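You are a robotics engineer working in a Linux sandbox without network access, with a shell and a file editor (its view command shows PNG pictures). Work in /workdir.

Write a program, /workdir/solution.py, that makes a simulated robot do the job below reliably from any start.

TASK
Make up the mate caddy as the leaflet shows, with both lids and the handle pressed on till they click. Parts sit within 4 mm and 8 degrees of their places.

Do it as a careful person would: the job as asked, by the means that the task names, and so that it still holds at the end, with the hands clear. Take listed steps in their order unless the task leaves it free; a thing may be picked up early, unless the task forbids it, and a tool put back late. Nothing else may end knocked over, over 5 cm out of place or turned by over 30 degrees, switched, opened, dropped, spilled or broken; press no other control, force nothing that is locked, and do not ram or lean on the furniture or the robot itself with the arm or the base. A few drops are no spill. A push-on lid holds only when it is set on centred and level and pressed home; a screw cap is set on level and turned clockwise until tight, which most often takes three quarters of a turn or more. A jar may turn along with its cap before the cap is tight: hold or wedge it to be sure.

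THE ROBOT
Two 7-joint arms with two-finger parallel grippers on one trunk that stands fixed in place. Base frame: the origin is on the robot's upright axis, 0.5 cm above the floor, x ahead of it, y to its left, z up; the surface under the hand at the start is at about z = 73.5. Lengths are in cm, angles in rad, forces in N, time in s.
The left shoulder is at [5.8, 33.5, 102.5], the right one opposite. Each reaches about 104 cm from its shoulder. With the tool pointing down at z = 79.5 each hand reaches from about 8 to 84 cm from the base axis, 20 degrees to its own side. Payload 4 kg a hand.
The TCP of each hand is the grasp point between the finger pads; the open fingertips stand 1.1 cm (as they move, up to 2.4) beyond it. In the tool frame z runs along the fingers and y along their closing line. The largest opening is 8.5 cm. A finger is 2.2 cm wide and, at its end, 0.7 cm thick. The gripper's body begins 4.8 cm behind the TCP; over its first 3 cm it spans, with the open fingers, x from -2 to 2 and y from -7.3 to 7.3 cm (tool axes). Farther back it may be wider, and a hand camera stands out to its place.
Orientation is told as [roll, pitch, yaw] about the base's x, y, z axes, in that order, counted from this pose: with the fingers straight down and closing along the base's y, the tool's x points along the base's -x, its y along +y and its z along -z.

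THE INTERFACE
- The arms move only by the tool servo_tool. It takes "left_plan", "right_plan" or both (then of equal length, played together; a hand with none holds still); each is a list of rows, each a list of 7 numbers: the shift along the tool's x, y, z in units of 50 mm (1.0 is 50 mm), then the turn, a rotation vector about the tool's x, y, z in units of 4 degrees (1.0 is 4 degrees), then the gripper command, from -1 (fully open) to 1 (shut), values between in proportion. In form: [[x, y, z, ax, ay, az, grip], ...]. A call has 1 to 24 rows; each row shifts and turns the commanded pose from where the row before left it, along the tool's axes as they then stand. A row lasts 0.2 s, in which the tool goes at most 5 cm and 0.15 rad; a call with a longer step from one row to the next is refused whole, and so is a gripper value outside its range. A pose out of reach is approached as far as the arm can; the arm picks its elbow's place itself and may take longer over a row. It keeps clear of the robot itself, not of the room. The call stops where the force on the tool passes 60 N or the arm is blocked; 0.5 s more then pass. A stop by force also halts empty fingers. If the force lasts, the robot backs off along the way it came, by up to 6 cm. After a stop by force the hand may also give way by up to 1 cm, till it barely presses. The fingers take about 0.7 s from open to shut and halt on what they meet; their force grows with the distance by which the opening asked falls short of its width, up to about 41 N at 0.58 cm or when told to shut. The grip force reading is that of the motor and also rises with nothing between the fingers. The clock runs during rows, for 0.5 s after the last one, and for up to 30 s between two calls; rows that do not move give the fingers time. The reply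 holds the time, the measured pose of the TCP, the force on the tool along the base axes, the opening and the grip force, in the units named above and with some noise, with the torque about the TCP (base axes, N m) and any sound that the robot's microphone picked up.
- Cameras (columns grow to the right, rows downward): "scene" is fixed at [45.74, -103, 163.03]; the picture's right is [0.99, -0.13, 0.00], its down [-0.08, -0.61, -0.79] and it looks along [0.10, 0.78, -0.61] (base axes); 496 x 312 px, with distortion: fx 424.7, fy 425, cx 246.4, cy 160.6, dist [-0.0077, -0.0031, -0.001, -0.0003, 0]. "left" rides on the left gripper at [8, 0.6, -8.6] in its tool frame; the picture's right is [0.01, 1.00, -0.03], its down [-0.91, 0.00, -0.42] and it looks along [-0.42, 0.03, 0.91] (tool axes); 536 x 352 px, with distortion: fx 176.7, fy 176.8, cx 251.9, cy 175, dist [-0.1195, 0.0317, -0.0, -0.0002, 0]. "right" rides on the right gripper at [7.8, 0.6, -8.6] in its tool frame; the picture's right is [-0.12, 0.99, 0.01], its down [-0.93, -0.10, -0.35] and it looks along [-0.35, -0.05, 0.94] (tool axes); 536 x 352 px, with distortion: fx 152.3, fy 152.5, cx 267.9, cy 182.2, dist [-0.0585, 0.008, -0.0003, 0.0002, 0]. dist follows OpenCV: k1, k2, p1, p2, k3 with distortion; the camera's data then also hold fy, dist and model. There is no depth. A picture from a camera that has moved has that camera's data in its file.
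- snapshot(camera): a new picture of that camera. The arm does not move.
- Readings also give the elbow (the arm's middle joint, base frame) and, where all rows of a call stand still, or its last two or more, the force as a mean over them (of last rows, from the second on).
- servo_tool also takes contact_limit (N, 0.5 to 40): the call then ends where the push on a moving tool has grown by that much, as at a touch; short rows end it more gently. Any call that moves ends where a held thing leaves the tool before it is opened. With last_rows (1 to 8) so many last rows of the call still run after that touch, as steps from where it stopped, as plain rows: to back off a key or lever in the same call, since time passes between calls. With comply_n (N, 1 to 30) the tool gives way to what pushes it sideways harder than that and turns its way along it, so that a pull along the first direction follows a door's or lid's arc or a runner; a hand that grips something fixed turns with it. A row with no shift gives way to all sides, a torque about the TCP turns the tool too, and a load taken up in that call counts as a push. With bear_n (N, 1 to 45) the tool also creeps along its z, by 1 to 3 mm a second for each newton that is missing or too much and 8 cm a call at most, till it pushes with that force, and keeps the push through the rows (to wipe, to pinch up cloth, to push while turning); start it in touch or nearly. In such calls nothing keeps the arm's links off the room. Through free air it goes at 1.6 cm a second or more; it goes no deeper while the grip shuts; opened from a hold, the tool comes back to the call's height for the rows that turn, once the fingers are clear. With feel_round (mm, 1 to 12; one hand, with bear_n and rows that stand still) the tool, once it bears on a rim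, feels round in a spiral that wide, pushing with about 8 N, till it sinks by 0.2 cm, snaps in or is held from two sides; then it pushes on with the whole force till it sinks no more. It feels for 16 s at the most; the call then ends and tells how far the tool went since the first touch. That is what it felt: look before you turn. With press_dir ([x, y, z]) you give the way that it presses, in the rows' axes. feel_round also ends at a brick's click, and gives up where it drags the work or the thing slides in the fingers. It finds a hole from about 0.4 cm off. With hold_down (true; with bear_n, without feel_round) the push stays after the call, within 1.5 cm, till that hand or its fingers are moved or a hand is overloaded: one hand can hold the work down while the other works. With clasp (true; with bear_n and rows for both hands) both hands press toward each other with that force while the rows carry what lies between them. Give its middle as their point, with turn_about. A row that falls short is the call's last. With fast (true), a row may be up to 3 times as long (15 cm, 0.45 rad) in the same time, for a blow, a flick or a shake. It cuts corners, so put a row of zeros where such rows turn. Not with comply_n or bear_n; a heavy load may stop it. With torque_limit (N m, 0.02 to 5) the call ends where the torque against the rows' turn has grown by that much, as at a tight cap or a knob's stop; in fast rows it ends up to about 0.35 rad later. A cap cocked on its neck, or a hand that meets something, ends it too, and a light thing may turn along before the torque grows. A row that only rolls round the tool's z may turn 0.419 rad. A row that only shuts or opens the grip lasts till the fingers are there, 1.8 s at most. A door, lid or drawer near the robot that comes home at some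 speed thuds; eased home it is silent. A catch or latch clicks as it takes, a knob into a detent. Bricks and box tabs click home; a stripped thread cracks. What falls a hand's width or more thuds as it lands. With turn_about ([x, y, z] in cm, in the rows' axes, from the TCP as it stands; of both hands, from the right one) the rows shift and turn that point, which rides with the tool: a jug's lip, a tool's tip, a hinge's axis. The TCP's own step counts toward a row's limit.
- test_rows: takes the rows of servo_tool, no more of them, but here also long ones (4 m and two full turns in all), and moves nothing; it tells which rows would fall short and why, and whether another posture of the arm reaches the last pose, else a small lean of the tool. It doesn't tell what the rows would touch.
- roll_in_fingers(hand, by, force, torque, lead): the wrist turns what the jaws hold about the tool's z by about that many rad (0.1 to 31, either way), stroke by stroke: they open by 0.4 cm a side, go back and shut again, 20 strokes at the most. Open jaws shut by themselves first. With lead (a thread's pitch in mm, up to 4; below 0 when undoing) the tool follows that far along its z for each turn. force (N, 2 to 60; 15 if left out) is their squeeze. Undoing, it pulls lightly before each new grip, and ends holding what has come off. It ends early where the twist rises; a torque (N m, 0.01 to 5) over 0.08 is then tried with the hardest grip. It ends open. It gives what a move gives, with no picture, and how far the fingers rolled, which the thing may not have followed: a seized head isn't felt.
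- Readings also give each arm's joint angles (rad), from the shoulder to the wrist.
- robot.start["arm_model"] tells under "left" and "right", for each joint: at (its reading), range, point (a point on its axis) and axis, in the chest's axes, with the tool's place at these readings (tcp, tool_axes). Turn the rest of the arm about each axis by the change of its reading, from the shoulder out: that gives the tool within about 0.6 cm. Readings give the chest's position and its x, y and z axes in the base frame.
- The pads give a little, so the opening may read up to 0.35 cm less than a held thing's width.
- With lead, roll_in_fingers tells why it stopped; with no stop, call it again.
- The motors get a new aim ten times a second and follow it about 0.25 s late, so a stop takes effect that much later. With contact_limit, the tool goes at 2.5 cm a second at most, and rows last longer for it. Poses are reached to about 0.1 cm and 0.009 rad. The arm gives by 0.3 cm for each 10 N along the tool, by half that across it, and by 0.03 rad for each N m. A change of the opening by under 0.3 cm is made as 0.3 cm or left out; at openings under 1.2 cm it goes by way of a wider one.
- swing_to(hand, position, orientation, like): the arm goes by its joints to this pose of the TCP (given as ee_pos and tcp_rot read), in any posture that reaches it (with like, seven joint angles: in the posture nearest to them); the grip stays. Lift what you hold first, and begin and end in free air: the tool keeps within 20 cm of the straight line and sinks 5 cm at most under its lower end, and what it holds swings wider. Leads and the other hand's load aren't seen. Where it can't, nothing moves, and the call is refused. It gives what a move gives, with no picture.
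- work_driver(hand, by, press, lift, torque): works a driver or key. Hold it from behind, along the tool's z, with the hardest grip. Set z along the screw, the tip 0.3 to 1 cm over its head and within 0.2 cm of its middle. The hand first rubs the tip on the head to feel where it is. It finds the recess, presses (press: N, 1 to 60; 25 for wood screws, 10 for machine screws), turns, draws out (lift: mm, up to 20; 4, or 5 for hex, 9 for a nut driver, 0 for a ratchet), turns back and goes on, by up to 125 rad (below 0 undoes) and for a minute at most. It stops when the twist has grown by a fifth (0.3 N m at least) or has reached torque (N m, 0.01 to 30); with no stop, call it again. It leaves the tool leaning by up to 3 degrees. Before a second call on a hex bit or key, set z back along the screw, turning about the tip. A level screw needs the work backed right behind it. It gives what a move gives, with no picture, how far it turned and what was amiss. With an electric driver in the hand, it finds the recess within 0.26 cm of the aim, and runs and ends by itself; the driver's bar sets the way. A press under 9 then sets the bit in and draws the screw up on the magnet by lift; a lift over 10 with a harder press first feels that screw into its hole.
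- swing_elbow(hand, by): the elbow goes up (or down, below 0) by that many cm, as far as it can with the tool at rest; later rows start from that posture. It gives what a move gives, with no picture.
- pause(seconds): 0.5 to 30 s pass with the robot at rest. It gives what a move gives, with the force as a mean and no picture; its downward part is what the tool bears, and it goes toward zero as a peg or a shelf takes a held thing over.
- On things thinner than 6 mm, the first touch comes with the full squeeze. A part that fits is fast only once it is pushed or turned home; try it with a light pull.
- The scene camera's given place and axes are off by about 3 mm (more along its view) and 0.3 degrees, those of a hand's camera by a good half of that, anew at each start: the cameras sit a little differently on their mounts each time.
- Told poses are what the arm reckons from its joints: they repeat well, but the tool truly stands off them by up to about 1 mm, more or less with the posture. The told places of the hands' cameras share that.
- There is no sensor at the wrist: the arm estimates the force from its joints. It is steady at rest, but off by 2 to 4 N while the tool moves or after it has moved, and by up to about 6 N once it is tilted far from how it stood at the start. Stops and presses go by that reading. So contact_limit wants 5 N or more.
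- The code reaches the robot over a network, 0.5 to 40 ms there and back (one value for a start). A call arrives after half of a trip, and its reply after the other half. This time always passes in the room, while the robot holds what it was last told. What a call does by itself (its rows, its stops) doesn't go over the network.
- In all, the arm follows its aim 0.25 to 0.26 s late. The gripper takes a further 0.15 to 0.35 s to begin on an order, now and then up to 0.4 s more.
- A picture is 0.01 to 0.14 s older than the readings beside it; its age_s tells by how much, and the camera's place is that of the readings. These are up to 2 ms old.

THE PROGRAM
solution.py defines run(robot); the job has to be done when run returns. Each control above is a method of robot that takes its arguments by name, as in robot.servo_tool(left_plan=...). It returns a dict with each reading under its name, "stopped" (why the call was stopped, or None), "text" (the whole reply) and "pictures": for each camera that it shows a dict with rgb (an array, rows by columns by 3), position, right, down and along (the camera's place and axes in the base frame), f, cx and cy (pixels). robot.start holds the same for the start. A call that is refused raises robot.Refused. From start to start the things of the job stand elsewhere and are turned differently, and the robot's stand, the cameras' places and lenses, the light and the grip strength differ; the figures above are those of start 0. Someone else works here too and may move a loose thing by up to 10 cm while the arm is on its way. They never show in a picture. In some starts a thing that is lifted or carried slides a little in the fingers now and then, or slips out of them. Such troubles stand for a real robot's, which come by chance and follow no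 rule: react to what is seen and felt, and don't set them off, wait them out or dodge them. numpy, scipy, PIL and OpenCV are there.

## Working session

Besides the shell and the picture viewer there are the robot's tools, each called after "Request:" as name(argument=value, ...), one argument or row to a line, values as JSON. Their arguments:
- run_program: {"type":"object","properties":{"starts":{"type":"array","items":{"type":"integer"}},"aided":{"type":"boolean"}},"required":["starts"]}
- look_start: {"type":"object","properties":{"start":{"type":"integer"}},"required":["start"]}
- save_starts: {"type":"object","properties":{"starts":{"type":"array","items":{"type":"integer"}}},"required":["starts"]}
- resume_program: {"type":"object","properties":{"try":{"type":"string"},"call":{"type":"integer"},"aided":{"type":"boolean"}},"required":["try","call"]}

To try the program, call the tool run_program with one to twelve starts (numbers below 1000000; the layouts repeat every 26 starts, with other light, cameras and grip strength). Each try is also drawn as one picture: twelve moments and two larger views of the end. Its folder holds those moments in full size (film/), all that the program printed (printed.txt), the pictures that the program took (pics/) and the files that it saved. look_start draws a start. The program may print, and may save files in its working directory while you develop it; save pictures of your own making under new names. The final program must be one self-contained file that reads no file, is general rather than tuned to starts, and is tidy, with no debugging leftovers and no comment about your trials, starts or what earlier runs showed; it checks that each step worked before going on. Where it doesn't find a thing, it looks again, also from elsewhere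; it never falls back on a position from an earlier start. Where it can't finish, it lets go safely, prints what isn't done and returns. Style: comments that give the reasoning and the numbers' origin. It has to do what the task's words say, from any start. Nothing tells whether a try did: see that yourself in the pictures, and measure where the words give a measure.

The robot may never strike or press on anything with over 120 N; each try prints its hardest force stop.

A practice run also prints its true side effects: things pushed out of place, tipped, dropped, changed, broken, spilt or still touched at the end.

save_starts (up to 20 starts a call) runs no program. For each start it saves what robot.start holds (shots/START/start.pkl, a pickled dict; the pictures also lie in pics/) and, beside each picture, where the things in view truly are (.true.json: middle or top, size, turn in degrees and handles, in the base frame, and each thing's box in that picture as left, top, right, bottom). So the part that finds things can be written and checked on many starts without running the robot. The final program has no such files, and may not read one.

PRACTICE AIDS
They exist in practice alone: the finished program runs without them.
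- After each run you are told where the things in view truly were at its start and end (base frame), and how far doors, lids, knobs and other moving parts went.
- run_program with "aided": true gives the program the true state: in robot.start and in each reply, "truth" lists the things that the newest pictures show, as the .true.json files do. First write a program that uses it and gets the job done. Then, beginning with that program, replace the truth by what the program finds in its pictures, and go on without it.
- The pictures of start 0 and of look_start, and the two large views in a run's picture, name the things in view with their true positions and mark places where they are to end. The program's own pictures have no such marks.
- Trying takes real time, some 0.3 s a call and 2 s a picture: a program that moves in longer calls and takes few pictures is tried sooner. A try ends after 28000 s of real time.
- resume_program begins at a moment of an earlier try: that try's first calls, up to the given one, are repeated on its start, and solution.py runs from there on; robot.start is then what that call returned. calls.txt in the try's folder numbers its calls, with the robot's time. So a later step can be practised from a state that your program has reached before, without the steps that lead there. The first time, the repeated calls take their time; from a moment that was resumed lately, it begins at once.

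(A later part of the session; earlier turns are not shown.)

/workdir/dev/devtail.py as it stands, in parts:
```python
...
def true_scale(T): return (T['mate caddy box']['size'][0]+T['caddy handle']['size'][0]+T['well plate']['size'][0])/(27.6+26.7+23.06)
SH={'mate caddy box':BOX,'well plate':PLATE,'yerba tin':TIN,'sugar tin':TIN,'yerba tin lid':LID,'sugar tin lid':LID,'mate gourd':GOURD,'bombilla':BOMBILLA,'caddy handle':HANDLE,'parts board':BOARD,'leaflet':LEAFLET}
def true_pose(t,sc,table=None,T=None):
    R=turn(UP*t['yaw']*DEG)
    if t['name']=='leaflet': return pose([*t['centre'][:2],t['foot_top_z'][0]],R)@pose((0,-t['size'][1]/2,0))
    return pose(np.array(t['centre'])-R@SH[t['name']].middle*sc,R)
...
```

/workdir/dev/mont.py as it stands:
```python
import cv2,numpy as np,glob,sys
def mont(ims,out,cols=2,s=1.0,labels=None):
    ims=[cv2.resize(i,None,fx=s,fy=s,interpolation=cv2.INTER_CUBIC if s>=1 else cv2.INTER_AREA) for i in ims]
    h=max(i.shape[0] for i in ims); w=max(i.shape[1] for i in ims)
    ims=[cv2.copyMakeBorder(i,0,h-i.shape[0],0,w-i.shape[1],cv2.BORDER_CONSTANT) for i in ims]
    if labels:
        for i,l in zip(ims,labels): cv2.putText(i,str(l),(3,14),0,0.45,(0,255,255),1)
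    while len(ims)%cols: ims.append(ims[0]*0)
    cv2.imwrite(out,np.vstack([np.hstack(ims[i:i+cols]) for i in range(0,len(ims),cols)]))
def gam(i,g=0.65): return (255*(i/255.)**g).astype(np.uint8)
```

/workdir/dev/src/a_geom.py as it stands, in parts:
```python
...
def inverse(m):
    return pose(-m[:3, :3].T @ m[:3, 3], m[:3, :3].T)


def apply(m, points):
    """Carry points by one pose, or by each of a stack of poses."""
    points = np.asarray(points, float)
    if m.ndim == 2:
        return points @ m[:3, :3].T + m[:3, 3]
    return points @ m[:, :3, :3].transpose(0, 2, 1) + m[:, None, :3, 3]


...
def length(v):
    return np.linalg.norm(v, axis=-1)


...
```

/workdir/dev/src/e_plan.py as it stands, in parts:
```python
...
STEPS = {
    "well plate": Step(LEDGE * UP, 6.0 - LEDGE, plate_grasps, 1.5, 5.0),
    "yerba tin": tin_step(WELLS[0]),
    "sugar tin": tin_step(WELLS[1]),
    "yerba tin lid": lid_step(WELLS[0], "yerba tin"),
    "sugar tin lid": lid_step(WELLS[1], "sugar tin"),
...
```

Request:
run_program(
  starts=[1004,1005,1006,1007,1008,1009,1010,1011,1012,1013,1014,1015],
)

```text
start 1004: the program ran to its end; ended at 778 s after 481 calls; force stops 0; side effects: none; picture: runs/029_start1004/film.png
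truly, at the start (base frame, cm): mate caddy box middle [67.5, 3.4, 77.7], turned -135.0 degrees; well plate middle [71.0, 32.8, 76.9], turned 63.0 degrees; yerba tin middle [47.4, 0.9, 78.5], turned -59.0 degrees; sugar tin middle [47.2, 30.1, 78.5], turned 175.0 degrees; mate gourd middle [81.0, 28.2, 78.5], turned -137.0 degrees; bombilla middle [59.7, -35.4, 83.2], turned 179.0 degrees; yerba tin lid middle [50.5, -14.7, 76.2], turned -92.0 degrees; sugar tin lid middle [84.6, -28.4, 76.2], turned -107.0 degrees; caddy handle middle [65.6, -36.6, 83.9], turned 124.0 degrees; parts board middle [63.6, -35.8, 77.3], turned -66.0 degrees
truly, at the end (base frame, cm): mate caddy box middle [67.4, 3.7, 77.7], turned -135.0 degrees; well plate middle [68.1, 3.0, 78.5], turned -135.0 degrees; yerba tin middle [72.9, 7.9, 79.3], turned -41.0 degrees; sugar tin middle [68.3, 3.3, 79.3], turned 147.0 degrees; mate gourd middle [63.6, -1.6, 79.3], turned -165.0 degrees; bombilla middle [58.5, 1.4, 82.8], turned -152.0 degrees; yerba tin lid middle [72.9, 7.9, 83.5], turned -62.0 degrees; sugar tin lid middle [68.3, 3.3, 83.5], turned -79.0 degrees; caddy handle middle [68.1, 3.0, 84.1], turned -135.0 degrees
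mate gourd: it has been moved
The caddy is made up.

start 1005: the program ran to its end; ended at 756 s after 481 calls; force stops 0; side effects: none; picture: runs/029_start1005/film.png
truly, at the start (base frame, cm): mate caddy box middle [57.7, -8.2, 76.8], turned -89.0 degrees; well plate middle [77.4, 20.5, 75.3], turned -84.0 degrees; yerba tin middle [52.0, 28.9, 77.6], turned -161.0 degrees; sugar tin middle [43.3, -9.2, 77.6], turned -21.0 degrees; mate gourd middle [60.0, 15.5, 77.6], turned -83.0 degrees; bombilla middle [55.6, -37.3, 82.6], turned -58.0 degrees; yerba tin lid middle [32.2, -32.2, 75.2], turned -92.0 degrees; sugar tin lid middle [76.4, -2.6, 75.2], turned -72.0 degrees; caddy handle middle [62.8, -38.5, 83.3], turned 77.0 degrees; parts board middle [59.7, -39.0, 76.4], turned -113.0 degrees
truly, at the end (base frame, cm): mate caddy box middle [57.6, -8.1, 76.8], turned -89.0 degrees; well plate middle [58.6, -8.1, 77.6], turned -89.0 degrees; yerba tin middle [58.5, -0.9, 78.4], turned 166.0 degrees; sugar tin middle [58.7, -7.8, 78.4], turned -33.0 degrees; mate gourd middle [58.7, -14.9, 78.4], turned -113.0 degrees; bombilla middle [52.7, -16.6, 82.2], turned -28.0 degrees; yerba tin lid middle [58.5, -0.9, 82.9], turned -62.0 degrees; sugar tin lid middle [58.7, -7.8, 82.9], turned -71.0 degrees; caddy handle middle [58.6, -8.1, 83.5], turned 91.0 degrees
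The caddy is made up.

start 1006: the program ran to its end; ended at 876 s after 545 calls; force stops 0; side effects: none; picture: runs/029_start1006/film.png
truly, at the start (base frame, cm): mate caddy box middle [64.2, -7.8, 77.5], turned 1.0 degrees; well plate middle [81.4, 15.6, 75.0], turned -94.0 degrees; yerba tin middle [42.0, 20.3, 78.5], turned -141.0 degrees; sugar tin middle [65.2, 38.5, 78.5], turned -2.0 degrees; mate gourd middle [71.8, 15.9, 78.5], turned 57.0 degrees; bombilla middle [67.7, -39.0, 83.8], turned -146.0 degrees; yerba tin lid middle [40.4, -16.9, 75.8], turned -47.0 degrees; sugar tin lid middle [52.5, -42.5, 75.8], turned -175.0 degrees; caddy handle middle [76.7, -37.5, 84.6], turned 69.0 degrees
truly, at the end (base frame, cm): mate caddy box middle [64.3, -7.8, 77.5], turned 1.0 degrees; well plate middle [64.3, -6.6, 78.5], turned 0.0 degrees; yerba tin middle [56.4, -6.7, 79.3], turned -168.0 degrees; sugar tin middle [63.9, -6.6, 79.3], turned -46.0 degrees; mate gourd middle [71.8, -6.6, 79.3], turned 42.0 degrees; bombilla middle [73.3, -13.2, 83.4], turned -130.0 degrees; yerba tin lid middle [56.4, -6.7, 84.2], turned -29.0 degrees; sugar tin lid middle [63.9, -6.6, 84.2], turned -145.0 degrees; caddy handle middle [64.3, -6.7, 84.9], turned -179.0 degrees
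The caddy is made up.

start 1007: the program ran to its end; ended at 883 s after 537 calls; force stops 0; side effects: none; picture: runs/029_start1007/film.png
truly, at the start (base frame, cm): mate caddy box middle [55.4, 8.9, 77.2], turned 121.0 degrees; well plate middle [72.8, 37.2, 76.3], turned 98.0 degrees; yerba tin middle [66.8, 53.5, 78.1], turned 129.0 degrees; sugar tin middle [46.3, 45.3, 78.1], turned -148.0 degrees; mate gourd middle [48.7, 33.0, 78.1], turned -110.0 degrees; bombilla middle [81.1, -12.3, 83.0], turned -128.0 degrees; yerba tin lid middle [75.4, 18.2, 75.6], turned -137.0 degrees; sugar tin lid middle [59.3, -13.5, 75.6], turned -31.0 degrees; caddy handle middle [84.9, -12.7, 83.7], turned 92.0 degrees
truly, at the end (base frame, cm): mate caddy box middle [55.4, 8.9, 77.2], turned 121.0 degrees; well plate middle [54.5, 8.3, 78.1], turned 121.0 degrees; yerba tin middle [58.3, 2.0, 78.9], turned 81.0 degrees; sugar tin middle [54.6, 8.0, 78.9], turned 179.0 degrees; mate gourd middle [51.1, 14.2, 78.9], turned -126.0 degrees; bombilla middle [55.5, 18.6, 82.6], turned -92.0 degrees; yerba tin lid middle [58.3, 2.0, 83.4], turned -147.0 degrees; sugar tin lid middle [54.6, 8.0, 83.4], turned -13.0 degrees; caddy handle middle [54.5, 8.3, 84.0], turned 121.0 degrees
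The caddy is made up.

start 1008: the program ran to its end; ended at 1035 s after 639 calls; force stops 0; side effects: none; picture: runs/029_start1008/film.png
truly, at the start (base frame, cm): mate caddy box middle [57.3, -9.2, 76.3], turned -93.0 degrees; well plate middle [65.5, 23.0, 75.4], turned 49.0 degrees; yerba tin middle [72.8, -0.8, 77.1], turned 19.0 degrees; sugar tin middle [69.5, -16.0, 77.1], turned -144.0 degrees; mate gourd middle [34.7, 14.0, 77.1], turned -7.0 degrees; bombilla middle [60.0, -41.2, 81.9], turned -89.0 degrees; yerba tin lid middle [40.8, -4.9, 74.7], turned 104.0 degrees; sugar tin lid middle [45.1, -29.6, 74.7], turned -148.0 degrees; caddy handle middle [67.6, -40.1, 82.6], turned 87.0 degrees; parts board middle [65.2, -39.9, 75.9], turned -93.0 degrees; ribbed rest middle [65.2, 23.0, 74.3], turned -104.0 degrees
truly, at the end (base frame, cm): mate caddy box middle [57.0, -9.0, 76.3], turned -94.0 degrees; well plate middle [58.0, -9.1, 77.1], turned -94.0 degrees; yerba tin middle [58.6, -2.1, 77.9], turned 27.0 degrees; sugar tin middle [58.0, -8.8, 77.9], turned -131.0 degrees; mate gourd middle [57.6, -15.8, 77.9], turned -53.0 degrees; yerba tin lid middle [58.6, -2.1, 82.2], turned 115.0 degrees; sugar tin lid middle [58.0, -8.8, 82.2], turned -134.0 degrees; caddy handle middle [58.0, -9.1, 82.8], turned 86.0 degrees
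sugar tin lid: it slipped out of the fingers
bombilla: it doesn't sit as it should
The caddy is made up.

start 1009: the program ran to its end; ended at 818 s after 514 calls; force stops 0; side effects: none; picture: runs/029_start1009/film.png
truly, at the start (base frame, cm): mate caddy box middle [50.1, 8.4, 77.9], turned 170.0 degrees; well plate middle [72.6, 36.6, 77.0], turned -100.0 degrees; yerba tin middle [47.4, -4.8, 78.8], turned -145.0 degrees; sugar tin middle [78.2, 11.5, 78.8], turned -49.0 degrees; mate gourd middle [57.4, 26.3, 78.8], turned -130.0 degrees; bombilla middle [68.8, -28.7, 84.0], turned -96.0 degrees; yerba tin lid middle [63.5, -4.1, 76.2], turned 175.0 degrees; sugar tin lid middle [48.8, -17.7, 76.2], turned -32.0 degrees; caddy handle middle [76.0, -29.5, 84.8], turned -96.0 degrees
truly, at the end (base frame, cm): mate caddy box middle [50.2, 8.4, 77.9], turned 170.0 degrees; well plate middle [50.0, 7.3, 78.8], turned 170.0 degrees; yerba tin middle [57.7, 6.0, 79.6], turned -138.0 degrees; sugar tin middle [50.4, 7.3, 79.6], turned -89.0 degrees; mate gourd middle [43.0, 8.5, 79.6], turned -157.0 degrees; bombilla middle [42.4, 15.2, 83.6], turned -47.0 degrees; yerba tin lid middle [57.7, 6.0, 84.4], turned -177.0 degrees; sugar tin lid middle [50.4, 7.3, 84.4], turned -11.0 degrees; caddy handle middle [50.0, 7.4, 85.0], turned -10.0 degrees
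The caddy is made up.

start 1010: the program ran to its end; ended at 675 s after 443 calls; force stops 0; side effects: none; picture: runs/029_start1010/film.png
truly, at the start (base frame, cm): mate caddy box middle [70.8, -12.3, 77.0], turned 62.0 degrees; well plate middle [79.7, 15.1, 76.2], turned 80.0 degrees; yerba tin middle [58.6, -2.5, 77.8], turned 113.0 degrees; sugar tin middle [58.1, 27.8, 77.8], turned 139.0 degrees; mate gourd middle [56.4, 11.1, 77.8], turned -20.0 degrees; bombilla middle [59.2, -43.1, 82.6], turned 64.0 degrees; yerba tin lid middle [34.5, -42.8, 75.5], turned -28.0 degrees; sugar tin lid middle [52.0, -6.8, 75.5], turned -99.0 degrees; caddy handle middle [64.5, -48.4, 83.3], turned -142.0 degrees
truly, at the end (base frame, cm): mate caddy box middle [70.9, -12.3, 77.0], turned 62.0 degrees; well plate middle [70.0, -11.8, 77.8], turned 62.0 degrees; yerba tin middle [66.6, -18.0, 78.6], turned 96.0 degrees; sugar tin middle [69.9, -12.1, 78.6], turned 20.0 degrees; mate gourd middle [73.2, -5.9, 78.6], turned -33.0 degrees; bombilla middle [79.0, -7.6, 82.2], turned 110.0 degrees; yerba tin lid middle [66.6, -18.0, 82.9], turned 5.0 degrees; sugar tin lid middle [69.9, -12.1, 82.9], turned -112.0 degrees; caddy handle middle [70.0, -11.9, 83.5], turned -118.0 degrees
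The caddy is made up.

start 1011: the program ran to its end; ended at 675 s after 446 calls; force stops 0; side effects: none; picture: runs/029_start1011/film.png
truly, at the start (base frame, cm): mate caddy box middle [68.7, -8.1, 77.1], turned -105.0 degrees; well plate middle [86.9, 17.4, 75.6], turned -111.0 degrees; yerba tin middle [74.5, 16.3, 78.0], turned 105.0 degrees; sugar tin middle [58.0, 7.0, 78.0], turned 66.0 degrees; mate gourd middle [72.1, 33.2, 78.0], turned 163.0 degrees; bombilla middle [63.3, -39.8, 83.1], turned -92.0 degrees; yerba tin lid middle [58.4, -6.2, 75.5], turned -160.0 degrees; sugar tin lid middle [48.5, -28.2, 75.5], turned -149.0 degrees; caddy handle middle [71.3, -41.6, 83.8], turned 89.0 degrees
truly, at the end (base frame, cm): mate caddy box middle [68.6, -8.1, 77.1], turned -105.0 degrees; well plate middle [69.7, -8.5, 78.0], turned -105.0 degrees; yerba tin middle [71.6, -1.2, 78.8], turned 94.0 degrees; sugar tin middle [69.9, -8.0, 78.8], turned 55.0 degrees; mate gourd middle [67.8, -15.3, 78.8], turned 120.0 degrees; bombilla middle [61.4, -14.9, 82.7], turned -62.0 degrees; yerba tin lid middle [71.6, -1.2, 83.4], turned -165.0 degrees; sugar tin lid middle [69.9, -8.0, 83.4], turned -134.0 degrees; caddy handle middle [69.7, -8.4, 84.0], turned 75.0 degrees
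The caddy is made up.

start 1012: the program ran to its end; ended at 845 s after 547 calls; force stops 0; side effects: none; picture: runs/029_start1012/film.png
truly, at the start (base frame, cm): mate caddy box middle [43.7, -16.8, 75.8], turned -6.0 degrees; well plate middle [81.2, 6.6, 75.1], turned -75.0 degrees; yerba tin middle [60.5, 10.7, 76.7], turned 136.0 degrees; sugar tin middle [54.9, 0.4, 76.7], turned -147.0 degrees; mate gourd middle [64.8, -14.3, 76.7], turned 104.0 degrees; bombilla middle [51.9, -48.9, 81.3], turned 53.0 degrees; yerba tin lid middle [76.5, -18.3, 74.4], turned 90.0 degrees; sugar tin lid middle [40.7, -32.3, 74.4], turned -16.0 degrees; caddy handle middle [58.1, -54.1, 82.0], turned 68.0 degrees; parts board middle [56.0, -53.2, 75.5], turned -112.0 degrees; ribbed rest middle [81.1, 6.3, 73.9], turned -79.0 degrees
truly, at the end (base frame, cm): mate caddy box middle [43.8, -16.9, 75.8], turned -6.0 degrees; well plate middle [43.9, -15.9, 76.7], turned -6.0 degrees; yerba tin middle [37.1, -15.2, 77.4], turned 93.0 degrees; sugar tin middle [43.6, -15.8, 77.4], turned -170.0 degrees; mate gourd middle [50.3, -16.4, 77.4], turned 116.0 degrees; bombilla middle [51.1, -22.4, 81.0], turned 92.0 degrees; yerba tin lid middle [37.1, -15.2, 81.7], turned 116.0 degrees; sugar tin lid middle [43.6, -15.8, 81.7], turned 9.0 degrees; caddy handle middle [43.9, -15.9, 82.2], turned 174.0 degrees; parts board middle [56.0, -53.2, 75.5], turned -112.0 degrees
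bombilla: it leans in its tube
The caddy is made up.

start 1013: the program ran to its end; ended at 667 s after 452 calls; force stops 0; side effects: none; picture: runs/029_start1013/film.png
truly, at the start (base frame, cm): mate caddy box middle [64.0, -22.6, 76.5], turned -119.0 degrees; well plate middle [87.5, -2.6, 75.0], turned -72.0 degrees; yerba tin middle [60.1, 3.5, 77.4], turned -122.0 degrees; sugar tin middle [68.0, 7.0, 77.4], turned 11.0 degrees; mate gourd middle [47.0, -23.2, 77.4], turned 7.0 degrees; bombilla middle [61.6, -52.7, 82.2], turned -12.0 degrees; yerba tin lid middle [73.6, -33.7, 75.0], turned 90.0 degrees; sugar tin lid middle [30.6, -38.2, 75.0], turned -44.0 degrees; caddy handle middle [68.3, -56.2, 83.0], turned 80.0 degrees
truly, at the end (base frame, cm): mate caddy box middle [64.2, -22.6, 76.5], turned -119.0 degrees; well plate middle [65.2, -23.0, 77.4], turned -119.0 degrees; yerba tin middle [68.6, -16.6, 78.1], turned -139.0 degrees; sugar tin middle [65.3, -22.6, 78.1], turned -19.0 degrees; mate gourd middle [62.0, -28.9, 78.1], turned -19.0 degrees; bombilla middle [55.9, -27.4, 81.9], turned 19.0 degrees; yerba tin lid middle [68.6, -16.6, 82.6], turned 106.0 degrees; sugar tin lid middle [65.3, -22.6, 82.6], turned -28.0 degrees; caddy handle middle [65.1, -23.1, 83.2], turned 61.0 degrees
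mate gourd: it has been moved
The caddy is made up.

start 1014: the program ran to its end; ended at 792 s after 499 calls; force stops 0; side effects: none; picture: runs/029_start1014/film.png
truly, at the start (base frame, cm): mate caddy box middle [68.5, 4.9, 76.3], turned -104.0 degrees; well plate middle [67.2, 41.0, 75.5], turned 87.0 degrees; yerba tin middle [50.9, 10.3, 77.2], turned -117.0 degrees; sugar tin middle [77.9, 0.7, 77.2], turned -41.0 degrees; mate gourd middle [47.7, 17.1, 77.2], turned -82.0 degrees; bombilla middle [73.2, -24.1, 82.0], turned -45.0 degrees; yerba tin lid middle [54.5, -12.3, 74.8], turned -41.0 degrees; sugar tin lid middle [52.5, -26.6, 74.8], turned -113.0 degrees; caddy handle middle [76.3, -25.3, 82.7], turned 56.0 degrees
truly, at the end (base frame, cm): mate caddy box middle [68.5, 4.9, 76.3], turned -104.0 degrees; well plate middle [69.5, 4.6, 77.2], turned -104.0 degrees; yerba tin middle [71.1, 11.5, 77.9], turned -114.0 degrees; sugar tin middle [69.6, 4.9, 77.9], turned -28.0 degrees; mate gourd middle [67.8, -1.9, 77.9], turned -99.0 degrees; bombilla middle [61.7, -1.9, 81.6], turned -29.0 degrees; yerba tin lid middle [71.1, 11.5, 82.4], turned -15.0 degrees; sugar tin lid middle [69.6, 4.9, 82.4], turned -82.0 degrees; caddy handle middle [69.4, 4.6, 82.9], turned 76.0 degrees
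The caddy is made up.

start 1015: the program ran to its end; ended at 656 s after 440 calls; force stops 0; side effects: none; picture: runs/029_start1015/film.png
truly, at the start (base frame, cm): mate caddy box middle [65.6, -0.5, 77.5], turned -126.0 degrees; well plate middle [76.1, 32.2, 76.4], turned -107.0 degrees; yerba tin middle [42.1, 5.1, 78.5], turned 29.0 degrees; sugar tin middle [56.0, 20.2, 78.5], turned -33.0 degrees; mate gourd middle [45.6, 22.1, 78.5], turned 103.0 degrees; bombilla middle [63.1, -36.3, 83.7], turned -144.0 degrees; yerba tin lid middle [39.8, -12.8, 75.8], turned -8.0 degrees; sugar tin lid middle [49.1, -39.1, 75.8], turned 135.0 degrees; caddy handle middle [71.1, -39.2, 84.5], turned 90.0 degrees; parts board middle [68.2, -38.0, 77.1], turned -86.0 degrees
truly, at the end (base frame, cm): mate caddy box middle [65.7, -0.5, 77.5], turned -126.0 degrees; well plate middle [66.6, -1.2, 78.5], turned -126.0 degrees; yerba tin middle [71.4, 5.1, 79.3], turned 21.0 degrees; sugar tin middle [67.0, -0.8, 79.3], turned -43.0 degrees; mate gourd middle [62.3, -6.9, 79.3], turned 80.0 degrees; bombilla middle [56.1, -4.4, 83.3], turned -106.0 degrees; yerba tin lid middle [71.4, 5.1, 84.1], turned 15.0 degrees; sugar tin lid middle [67.0, -0.8, 84.1], turned 156.0 degrees; caddy handle middle [66.6, -1.2, 84.7], turned 54.0 degrees
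The caddy is made up.
```

```bash
cd /workdir/dev; cat > chk.py <<'E'
from lab import *
import json
N=['well plate','yerba tin','sugar tin','mate gourd','bombilla','yerba tin lid','sugar tin lid','caddy handle']
def scale(st):
    for d in sorted(glob.glob('/workdir/runs/02[0-8]*/log.pkl'))[::-1]:
        if int(d.split('start')[1][:-8])%26==st%26:
            L=pickle.load(open(d,'rb')); return true_scale(L[min(30,len(L)-1)]['T'])
for l in sys.stdin:
    st,*G=l.strip().split(';'); sc=scale(int(st)); G=[[float(x) for x in g.split()] for g in G]
    b=true_pose(dict(name='mate caddy box',centre=G[0][:3],yaw=G[0][3]),sc); out=[]
    for n,g in zip(N,G[1:]):
        if not g: out.append('   -    '); continue
        e=apply(inverse(b),g[:3])-(SH[n].middle+STEPS[n].seat)*sc
        out.append(f'{length(e[:2])*10:.1f}/{e[2]*10:+.1f}'+(f'({(g[3]-G[0][3]+90)%180-90:.0f}deg)' if len(g)>3 else ''))
    print(st,*out)
E
echo "mm off (level/height): plate yerba sugar gourd bombilla ylid slid handle"; python chk.py <<'E'
1004;67.4 3.7 77.7 -135;68.1 3.0 78.5 -135;72.9 7.9 79.3;68.3 3.3 79.3;63.6 -1.6 79.3;58.5 1.4 82.8;72.9 7.9 83.5;68.3 3.3 83.5;68.1 3.0 84.1 -135
1005;57.6 -8.1 76.8 -89;58.6 -8.1 77.6 -89;58.5 -0.9 78.4;58.7 -7.8 78.4;58.7 -14.9 78.4;52.7 -16.6 82.2;58.5 -0.9 82.9;58.7 -7.8 82.9;58.6 -8.1 83.5 91
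1006;64.3 -7.8 77.5 1;64.3 -6.6 78.5 0;56.4 -6.7 79.3;63.9 -6.6 79.3;71.8 -6.6 79.3;73.3 -13.2 83.4;56.4 -6.7 84.2;63.9 -6.6 84.2;64.3 -6.7 84.9 -179
1007;55.4 8.9 77.2 121;54.5 8.3 78.1 121;58.3 2.0 78.9;54.6 8.0 78.9;51.1 14.2 78.9;55.5 18.6 82.6;58.3 2.0 83.4;54.6 8.0 83.4;54.5 8.3 84.0 121
1008;57.0 -9.0 76.3 -94;58.0 -9.1 77.1 -94;58.6 -2.1 77.9;58.0 -8.8 77.9;57.6 -15.8 77.9;;58.6 -2.1 82.2;58.0 -8.8 82.2;58.0 -9.1 82.8 86
1009;50.2 8.4 77.9 170;50.0 7.3 78.8 170;57.7 6.0 79.6;50.4 7.3 79.6;43.0 8.5 79.6;42.4 15.2 83.6;57.7 6.0 84.4;50.4 7.3 84.4;50.0 7.4 85.0 -10
1010;70.9 -12.3 77.0 62;70.0 -11.8 77.8 62;66.6 -18.0 78.6;69.9 -12.1 78.6;73.2 -5.9 78.6;79.0 -7.6 82.2;66.6 -18.0 82.9;69.9 -12.1 82.9;70.0 -11.9 83.5 -118
1011;68.6 -8.1 77.1 -105;69.7 -8.5 78.0 -105;71.6 -1.2 78.8;69.9 -8.0 78.8;67.8 -15.3 78.8;61.4 -14.9 82.7;71.6 -1.2 83.4;69.9 -8.0 83.4;69.7 -8.4 84.0 75
1012;43.8 -16.9 75.8 -6;43.9 -15.9 76.7 -6;37.1 -15.2 77.4;43.6 -15.8 77.4;50.3 -16.4 77.4;51.1 -22.4 81.0;37.1 -15.2 81.7;43.6 -15.8 81.7;43.9 -15.9 82.2 174
1013;64.2 -22.6 76.5 -119;65.2 -23.0 77.4 -119;68.6 -16.6 78.1;65.3 -22.6 78.1;62.0 -28.9 78.1;55.9 -27.4 81.9;68.6 -16.6 82.6;65.3 -22.6 82.6;65.1 -23.1 83.2 61
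1014;68.5 4.9 76.3 -104;69.5 4.6 77.2 -104;71.1 11.5 77.9;69.6 4.9 77.9;67.8 -1.9 77.9;61.7 -1.9 81.6;71.1 11.5 82.4;69.6 4.9 82.4;69.4 4.6 82.9 76
1015;65.7 -0.5 77.5 -126;66.6 -1.2 78.5 -126;71.4 5.1 79.3;67.0 -0.8 79.3;62.3 -6.9 79.3;56.1 -4.4 83.3;71.4 5.1 84.1;67.0 -0.8 84.1;66.6 -1.2 84.7 54
E
ls ../runs/029_start1008/pics | tail -14; ls ../runs/029_start1008/film
```

```text
mm off (level/height): plate yerba sugar gourd bombilla ylid slid handle
1004 0.2/-0.3(0deg) 0.7/+0.3 0.5/+0.3 1.0/+0.3 1.5/-0.3 0.7/-0.2 0.5/-0.2 0.2/+0.2(0deg)
1005 0.3/-0.8(0deg) 1.2/-0.6 1.2/-0.6 0.5/-0.6 1.1/-0.2 1.2/-0.6 1.2/-0.6 0.3/-0.4(0deg)
1006 0.9/+0.4(-1deg) 1.4/-0.1 0.9/-0.1 0.8/-0.1 1.4/-0.0 1.4/-0.0 0.9/-0.0 0.3/+0.6(0deg)
1007 0.7/+0.2(0deg) 1.2/+0.4 1.2/+0.4 1.1/+0.4 0.4/-0.2 1.2/+0.4 1.2/+0.4 0.7/+0.6(0deg)
1008 0.3/-0.5(0deg) 1.5/-0.1 0.9/-0.1 1.2/-0.1    -     1.5/-0.8 0.9/-0.8 0.3/-0.5(0deg)
1009 0.4/-0.3(0deg) 1.1/-0.5 0.3/-0.5 1.3/-0.5 1.1/-0.2 1.1/+0.1 0.3/+0.1 0.7/-0.1(0deg)
1010 0.4/-0.5(0deg) 1.3/-0.1 0.7/-0.1 1.1/-0.1 0.9/-0.5 1.3/-0.6 0.7/-0.6 0.7/-0.3(0deg)
1011 1.5/-0.0(0deg) 0.7/-0.0 1.9/-0.0 1.6/-0.0 0.7/+0.5 0.7/-0.0 1.9/-0.0 0.9/-0.0(0deg)
1012 0.3/+0.7(0deg) 0.7/+0.3 1.1/+0.3 2.2/+0.3 1.0/+0.7 0.7/+0.8 1.1/+0.8 0.3/+0.2(0deg)
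1013 1.5/+0.3(0deg) 2.0/-0.4 1.7/-0.4 2.1/-0.4 0.8/+0.6 2.0/+0.3 1.7/+0.3 0.2/+0.6(0deg)
1014 0.7/+0.4(0deg) 1.1/-0.2 1.2/-0.2 1.0/-0.2 1.5/+0.1 1.1/+1.0 1.2/+1.0 0.9/+0.3(0deg)
1015 0.6/+0.6(0deg) 2.4/+0.2 1.8/+0.2 1.6/+0.2 0.9/+0.0 2.4/+0.2 1.8/+0.2 0.6/-0.1(0deg)
641_right.json
641_right.png
644_right.json
644_right.png
645_scene.json
645_scene.png
650_right.json
650_right.png
653_right.json
653_right.png
658_right.json
658_right.png
659_scene.json
659_scene.png
00_0s.png
01_230s.png
02_364s.png
03_583s.png
04_654s.png
05_705s.png
06_757s.png
07_826s.png
08_884s.png
09_909s.png
10_951s.png
11_1035s.png
```

View /workdir/runs/029_start1008/film.png

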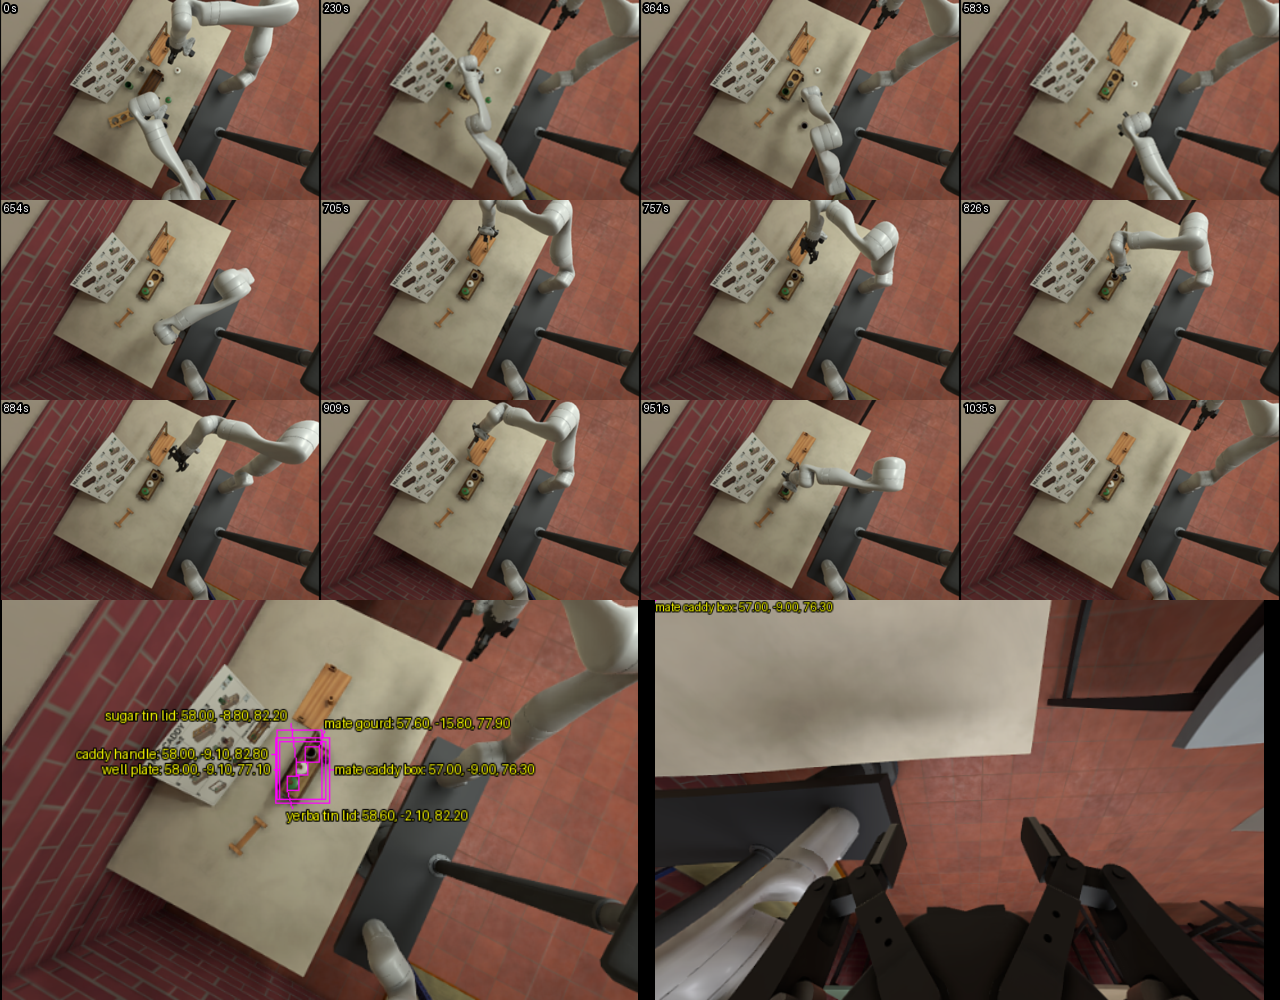

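```bash
cd /workdir/runs/029_start1008/pics; python - <<'E'
import cv2,numpy as np
ims=[cv2.resize(cv2.imread(f'{k}_right.png')[40:280,150:390],None,fx=2.2,fy=2.2,interpolation=cv2.INTER_CUBIC) for k in (650,653,658)]
cv2.imwrite('/tmp/b.png',np.hstack(ims))
E
```

```text
(no output)
```

View /tmp/b.png

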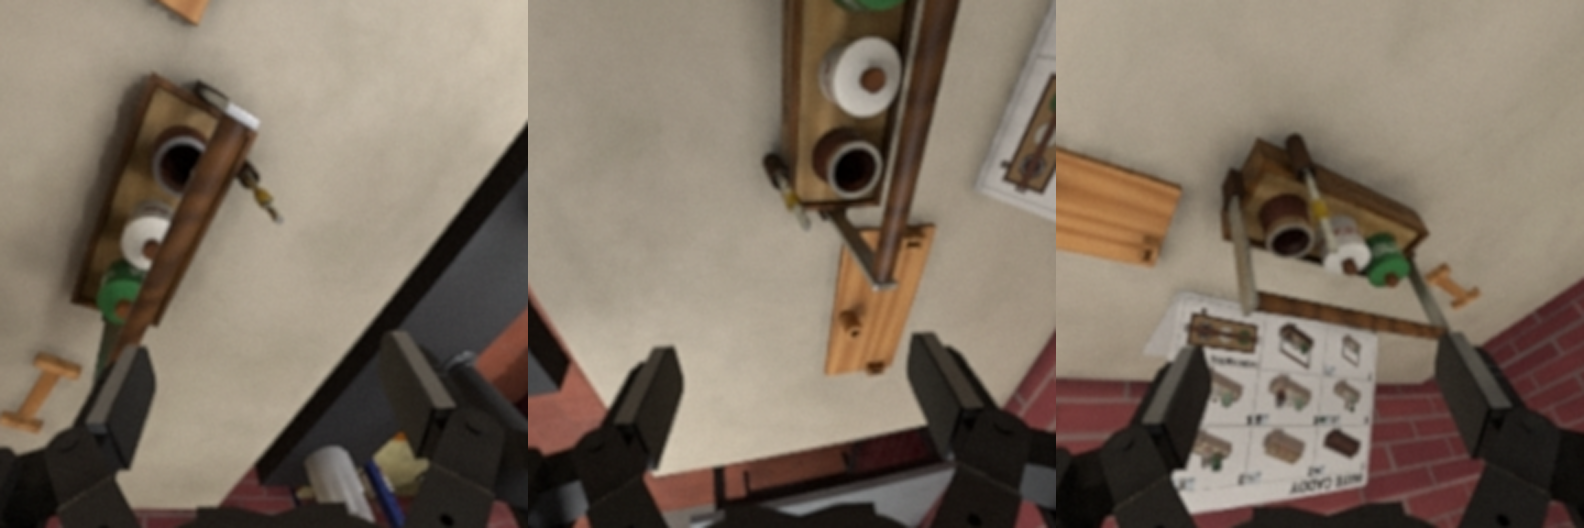

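Request:
run_program(
  starts=[1016,1017,1018,1019,1020,1021,1022],
)

```text
start 1016: the program ran to its end; ended at 1333 s after 808 calls; force stops 0; side effects: none; picture: runs/030_start1016/film.png
truly, at the start (base frame, cm): mate caddy box middle [65.7, -6.4, 76.6], turned -17.0 degrees; well plate middle [73.2, 23.0, 75.0], turned -52.0 degrees; yerba tin middle [41.7, 29.8, 77.5], turned 72.0 degrees; sugar tin middle [67.7, 4.3, 77.5], turned -156.0 degrees; mate gourd middle [38.8, 12.5, 77.5], turned -110.0 degrees; bombilla middle [72.6, -38.1, 82.7], turned 78.0 degrees; yerba tin lid middle [52.7, -33.3, 75.0], turned -78.0 degrees; sugar tin lid middle [63.5, -43.1, 75.0], turned 171.0 degrees; caddy handle middle [78.4, -35.8, 83.5], turned 121.0 degrees
truly, at the end (base frame, cm): mate caddy box middle [68.8, -9.1, 76.6], turned -10.0 degrees; well plate middle [69.0, -8.0, 77.5], turned -10.0 degrees; yerba tin middle [61.5, -6.7, 78.4], turned 49.0 degrees; sugar tin middle [68.6, -7.9, 78.4], turned -166.0 degrees; mate gourd middle [76.2, -9.3, 78.4], turned 175.0 degrees; bombilla middle [76.4, -16.0, 82.3], turned 111.0 degrees; yerba tin lid middle [61.5, -6.7, 83.1], turned -44.0 degrees; sugar tin lid middle [68.6, -7.9, 83.1], turned -144.0 degrees; caddy handle middle [69.0, -8.1, 83.7], turned 170.0 degrees
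sugar tin lid: it slipped out of the fingers
mate gourd: it slipped out of the fingers
mate gourd: it slipped out of the fingers
mate gourd: it isn't where it was
mate gourd: it slipped out of the fingers
bombilla: it leans in its tube
The caddy is made up.

start 1017: the program ran to its end; ended at 751 s after 475 calls; force stops 0; side effects: none; picture: runs/030_start1017/film.png
truly, at the start (base frame, cm): mate caddy box middle [47.0, -27.2, 76.4], turned 40.0 degrees; well plate middle [66.1, -2.2, 75.6], turned -135.0 degrees; yerba tin middle [76.9, 11.6, 77.3], turned 130.0 degrees; sugar tin middle [45.6, 2.4, 77.3], turned -120.0 degrees; mate gourd middle [42.7, 11.7, 77.3], turned -69.0 degrees; bombilla middle [49.7, -57.1, 82.1], turned -66.0 degrees; yerba tin lid middle [70.8, -58.3, 74.9], turned -93.0 degrees; sugar tin lid middle [39.3, -45.7, 74.9], turned -1.0 degrees; caddy handle middle [56.0, -56.7, 82.8], turned 53.0 degrees; parts board middle [55.2, -55.9, 76.1], turned -108.0 degrees; ribbed rest middle [65.6, -2.4, 74.4], turned -136.0 degrees
truly, at the end (base frame, cm): mate caddy box middle [47.3, -27.2, 76.4], turned 40.0 degrees; well plate middle [46.7, -26.4, 77.3], turned 40.0 degrees; yerba tin middle [41.3, -30.9, 78.1], turned 85.0 degrees; sugar tin middle [46.4, -26.6, 78.1], turned -158.0 degrees; mate gourd middle [51.7, -22.1, 78.1], turned -102.0 degrees; bombilla middle [56.6, -25.7, 81.7], turned -27.0 degrees; yerba tin lid middle [41.3, -30.9, 82.4], turned -68.0 degrees; sugar tin lid middle [46.4, -26.6, 82.4], turned 23.0 degrees; caddy handle middle [46.7, -26.4, 83.0], turned 40.0 degrees; parts board middle [55.2, -55.9, 76.1], turned -108.0 degrees
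yerba tin: it has been moved
The caddy is made up.

start 1018: the program ran to its end; ended at 703 s after 454 calls; force stops 0; side effects: none; picture: runs/030_start1018/film.png
truly, at the start (base frame, cm): mate caddy box middle [61.8, 8.5, 77.3], turned -82.0 degrees; well plate middle [75.9, 30.0, 75.9], turned -87.0 degrees; yerba tin middle [39.6, 34.5, 78.2], turned 119.0 degrees; sugar tin middle [61.6, 31.6, 78.2], turned 93.0 degrees; mate gourd middle [48.0, 24.4, 78.2], turned -137.0 degrees; bombilla middle [80.1, -21.5, 83.1], turned -68.0 degrees; yerba tin lid middle [49.7, -13.7, 75.7], turned 41.0 degrees; sugar tin lid middle [50.0, -3.5, 75.7], turned -142.0 degrees; caddy handle middle [87.1, -21.7, 83.8], turned 94.0 degrees
truly, at the end (base frame, cm): mate caddy box middle [61.5, 8.4, 77.3], turned -82.0 degrees; well plate middle [62.6, 8.6, 78.2], turned -82.0 degrees; yerba tin middle [61.7, 15.9, 78.9], turned 106.0 degrees; sugar tin middle [62.5, 9.0, 78.9], turned 68.0 degrees; mate gourd middle [63.5, 1.9, 78.9], turned -160.0 degrees; bombilla middle [57.5, -0.5, 82.7], turned -44.0 degrees; yerba tin lid middle [61.7, 15.9, 83.4], turned 65.0 degrees; sugar tin lid middle [62.5, 9.0, 83.4], turned -118.0 degrees; caddy handle middle [62.5, 8.6, 84.0], turned 97.0 degrees
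The caddy is made up.

start 1019: the program ran to its end; ended at 765 s after 519 calls; force stops 0; side effects: none; picture: runs/030_start1019/film.png
truly, at the start (base frame, cm): mate caddy box middle [63.2, -17.0, 75.8], turned -103.0 degrees; well plate middle [81.3, 16.9, 75.1], turned -104.0 degrees; yerba tin middle [62.0, 15.4, 76.7], turned 140.0 degrees; sugar tin middle [44.9, -0.8, 76.7], turned -119.0 degrees; mate gourd middle [51.7, 24.2, 76.7], turned 106.0 degrees; bombilla middle [65.1, -49.5, 81.4], turned 74.0 degrees; yerba tin lid middle [52.2, -41.8, 74.4], turned 57.0 degrees; sugar tin lid middle [78.7, -12.2, 74.4], turned -83.0 degrees; caddy handle middle [72.4, -48.7, 82.1], turned 82.0 degrees; parts board middle [70.1, -48.4, 75.5], turned -98.0 degrees
truly, at the end (base frame, cm): mate caddy box middle [63.1, -16.9, 75.8], turned -103.0 degrees; well plate middle [64.2, -17.1, 76.7], turned -103.0 degrees; yerba tin middle [65.8, -10.2, 77.4], turned 123.0 degrees; sugar tin middle [64.3, -16.7, 77.4], turned -142.0 degrees; mate gourd middle [62.8, -23.3, 77.4], turned 64.0 degrees; bombilla middle [56.7, -23.5, 81.0], turned 106.0 degrees; yerba tin lid middle [65.8, -10.2, 81.7], turned 91.0 degrees; sugar tin lid middle [64.3, -16.7, 81.7], turned -79.0 degrees; caddy handle middle [64.1, -17.1, 82.3], turned 77.0 degrees
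bombilla: it leans in its tube
The caddy is made up.

start 1020: the program ran to its end; ended at 926 s after 586 calls; force stops 0; side effects: none; picture: runs/030_start1020/film.png
truly, at the start (base frame, cm): mate caddy box middle [74.1, -21.9, 77.2], turned 4.0 degrees; well plate middle [75.0, 8.5, 76.5], turned -84.0 degrees; yerba tin middle [56.0, -5.4, 78.1], turned 3.0 degrees; sugar tin middle [72.5, 30.3, 78.1], turned -6.0 degrees; mate gourd middle [61.8, 21.7, 78.1], turned 100.0 degrees; bombilla middle [57.7, -53.2, 82.8], turned -81.0 degrees; yerba tin lid middle [55.5, -31.4, 75.7], turned -24.0 degrees; sugar tin lid middle [56.2, -22.8, 75.7], turned -72.0 degrees; caddy handle middle [64.2, -52.2, 83.5], turned 99.0 degrees; ribbed rest middle [74.9, 8.0, 75.3], turned -99.0 degrees
truly, at the end (base frame, cm): mate caddy box middle [74.1, -21.8, 77.2], turned 4.0 degrees; well plate middle [74.1, -20.8, 78.1], turned 4.0 degrees; yerba tin middle [67.0, -21.3, 78.8], turned -14.0 degrees; sugar tin middle [73.8, -20.9, 78.8], turned -74.0 degrees; mate gourd middle [80.6, -20.2, 78.8], turned 71.0 degrees; bombilla middle [82.4, -26.1, 82.4], turned -61.0 degrees; yerba tin lid middle [67.0, -21.3, 83.2], turned -20.0 degrees; sugar tin lid middle [73.8, -20.9, 83.2], turned -82.0 degrees; caddy handle middle [74.0, -20.8, 83.7], turned -176.0 degrees
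bombilla: it leans in its tube
bombilla: it leans in its tube
The caddy is made up.

start 1021: the program ran to its end; ended at 788 s after 515 calls; force stops 0; side effects: none; picture: runs/030_start1021/film.png
truly, at the start (base frame, cm): mate caddy box middle [48.2, -23.5, 77.6], turned 155.0 degrees; well plate middle [79.0, 0.7, 76.0], turned -115.0 degrees; yerba tin middle [87.2, -6.1, 78.5], turned -126.0 degrees; sugar tin middle [57.7, -5.3, 78.5], turned -96.0 degrees; mate gourd middle [61.3, 4.2, 78.5], turned 72.0 degrees; bombilla middle [55.5, -62.9, 83.9], turned 179.0 degrees; yerba tin lid middle [43.2, -39.3, 75.9], turned -135.0 degrees; sugar tin lid middle [70.7, -41.2, 75.9], turned -160.0 degrees; caddy handle middle [62.9, -64.2, 84.7], turned 102.0 degrees; ribbed rest middle [78.0, 0.8, 75.3], turned -106.0 degrees
truly, at the end (base frame, cm): mate caddy box middle [48.2, -23.5, 77.6], turned 155.0 degrees; well plate middle [47.8, -24.6, 78.5], turned 156.0 degrees; yerba tin middle [55.1, -27.9, 79.4], turned 151.0 degrees; sugar tin middle [48.2, -24.8, 79.4], turned -107.0 degrees; mate gourd middle [41.1, -21.5, 79.4], turned 51.0 degrees; bombilla middle [42.2, -14.7, 83.5], turned -131.0 degrees; yerba tin lid middle [55.1, -27.9, 84.3], turned -113.0 degrees; sugar tin lid middle [48.2, -24.8, 84.3], turned -140.0 degrees; caddy handle middle [47.8, -24.5, 85.0], turned 155.0 degrees
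bombilla: it leans in its tube
The caddy is made up.

start 1022: the program ran to its end; ended at 879 s after 540 calls; force stops 0; side effects: none; picture: runs/030_start1022/film.png
truly, at the start (base frame, cm): mate caddy box middle [48.9, 10.6, 77.8], turned -33.0 degrees; well plate middle [72.5, 32.4, 77.2], turned -90.0 degrees; yerba tin middle [80.4, 2.4, 78.7], turned 91.0 degrees; sugar tin middle [58.9, 40.5, 78.7], turned 109.0 degrees; mate gourd middle [36.0, 30.8, 78.7], turned 93.0 degrees; bombilla middle [60.7, -34.2, 83.5], turned -57.0 degrees; yerba tin lid middle [72.8, 11.8, 76.3], turned -2.0 degrees; sugar tin lid middle [51.1, -10.4, 76.3], turned -156.0 degrees; caddy handle middle [66.7, -31.4, 84.2], turned -65.0 degrees
truly, at the end (base frame, cm): mate caddy box middle [48.9, 10.7, 77.8], turned -33.0 degrees; well plate middle [49.5, 11.5, 78.7], turned -33.0 degrees; yerba tin middle [43.7, 15.4, 79.4], turned -160.0 degrees; sugar tin middle [49.2, 11.7, 79.4], turned 68.0 degrees; mate gourd middle [55.0, 7.9, 79.4], turned 70.0 degrees; bombilla middle [52.9, 2.2, 83.1], turned -17.0 degrees; yerba tin lid middle [43.7, 15.4, 83.8], turned -6.0 degrees; sugar tin lid middle [49.2, 11.7, 83.8], turned -143.0 degrees; caddy handle middle [49.4, 11.5, 84.4], turned -33.0 degrees
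caddy handle: it slipped out of the fingers
The caddy is made up.
```

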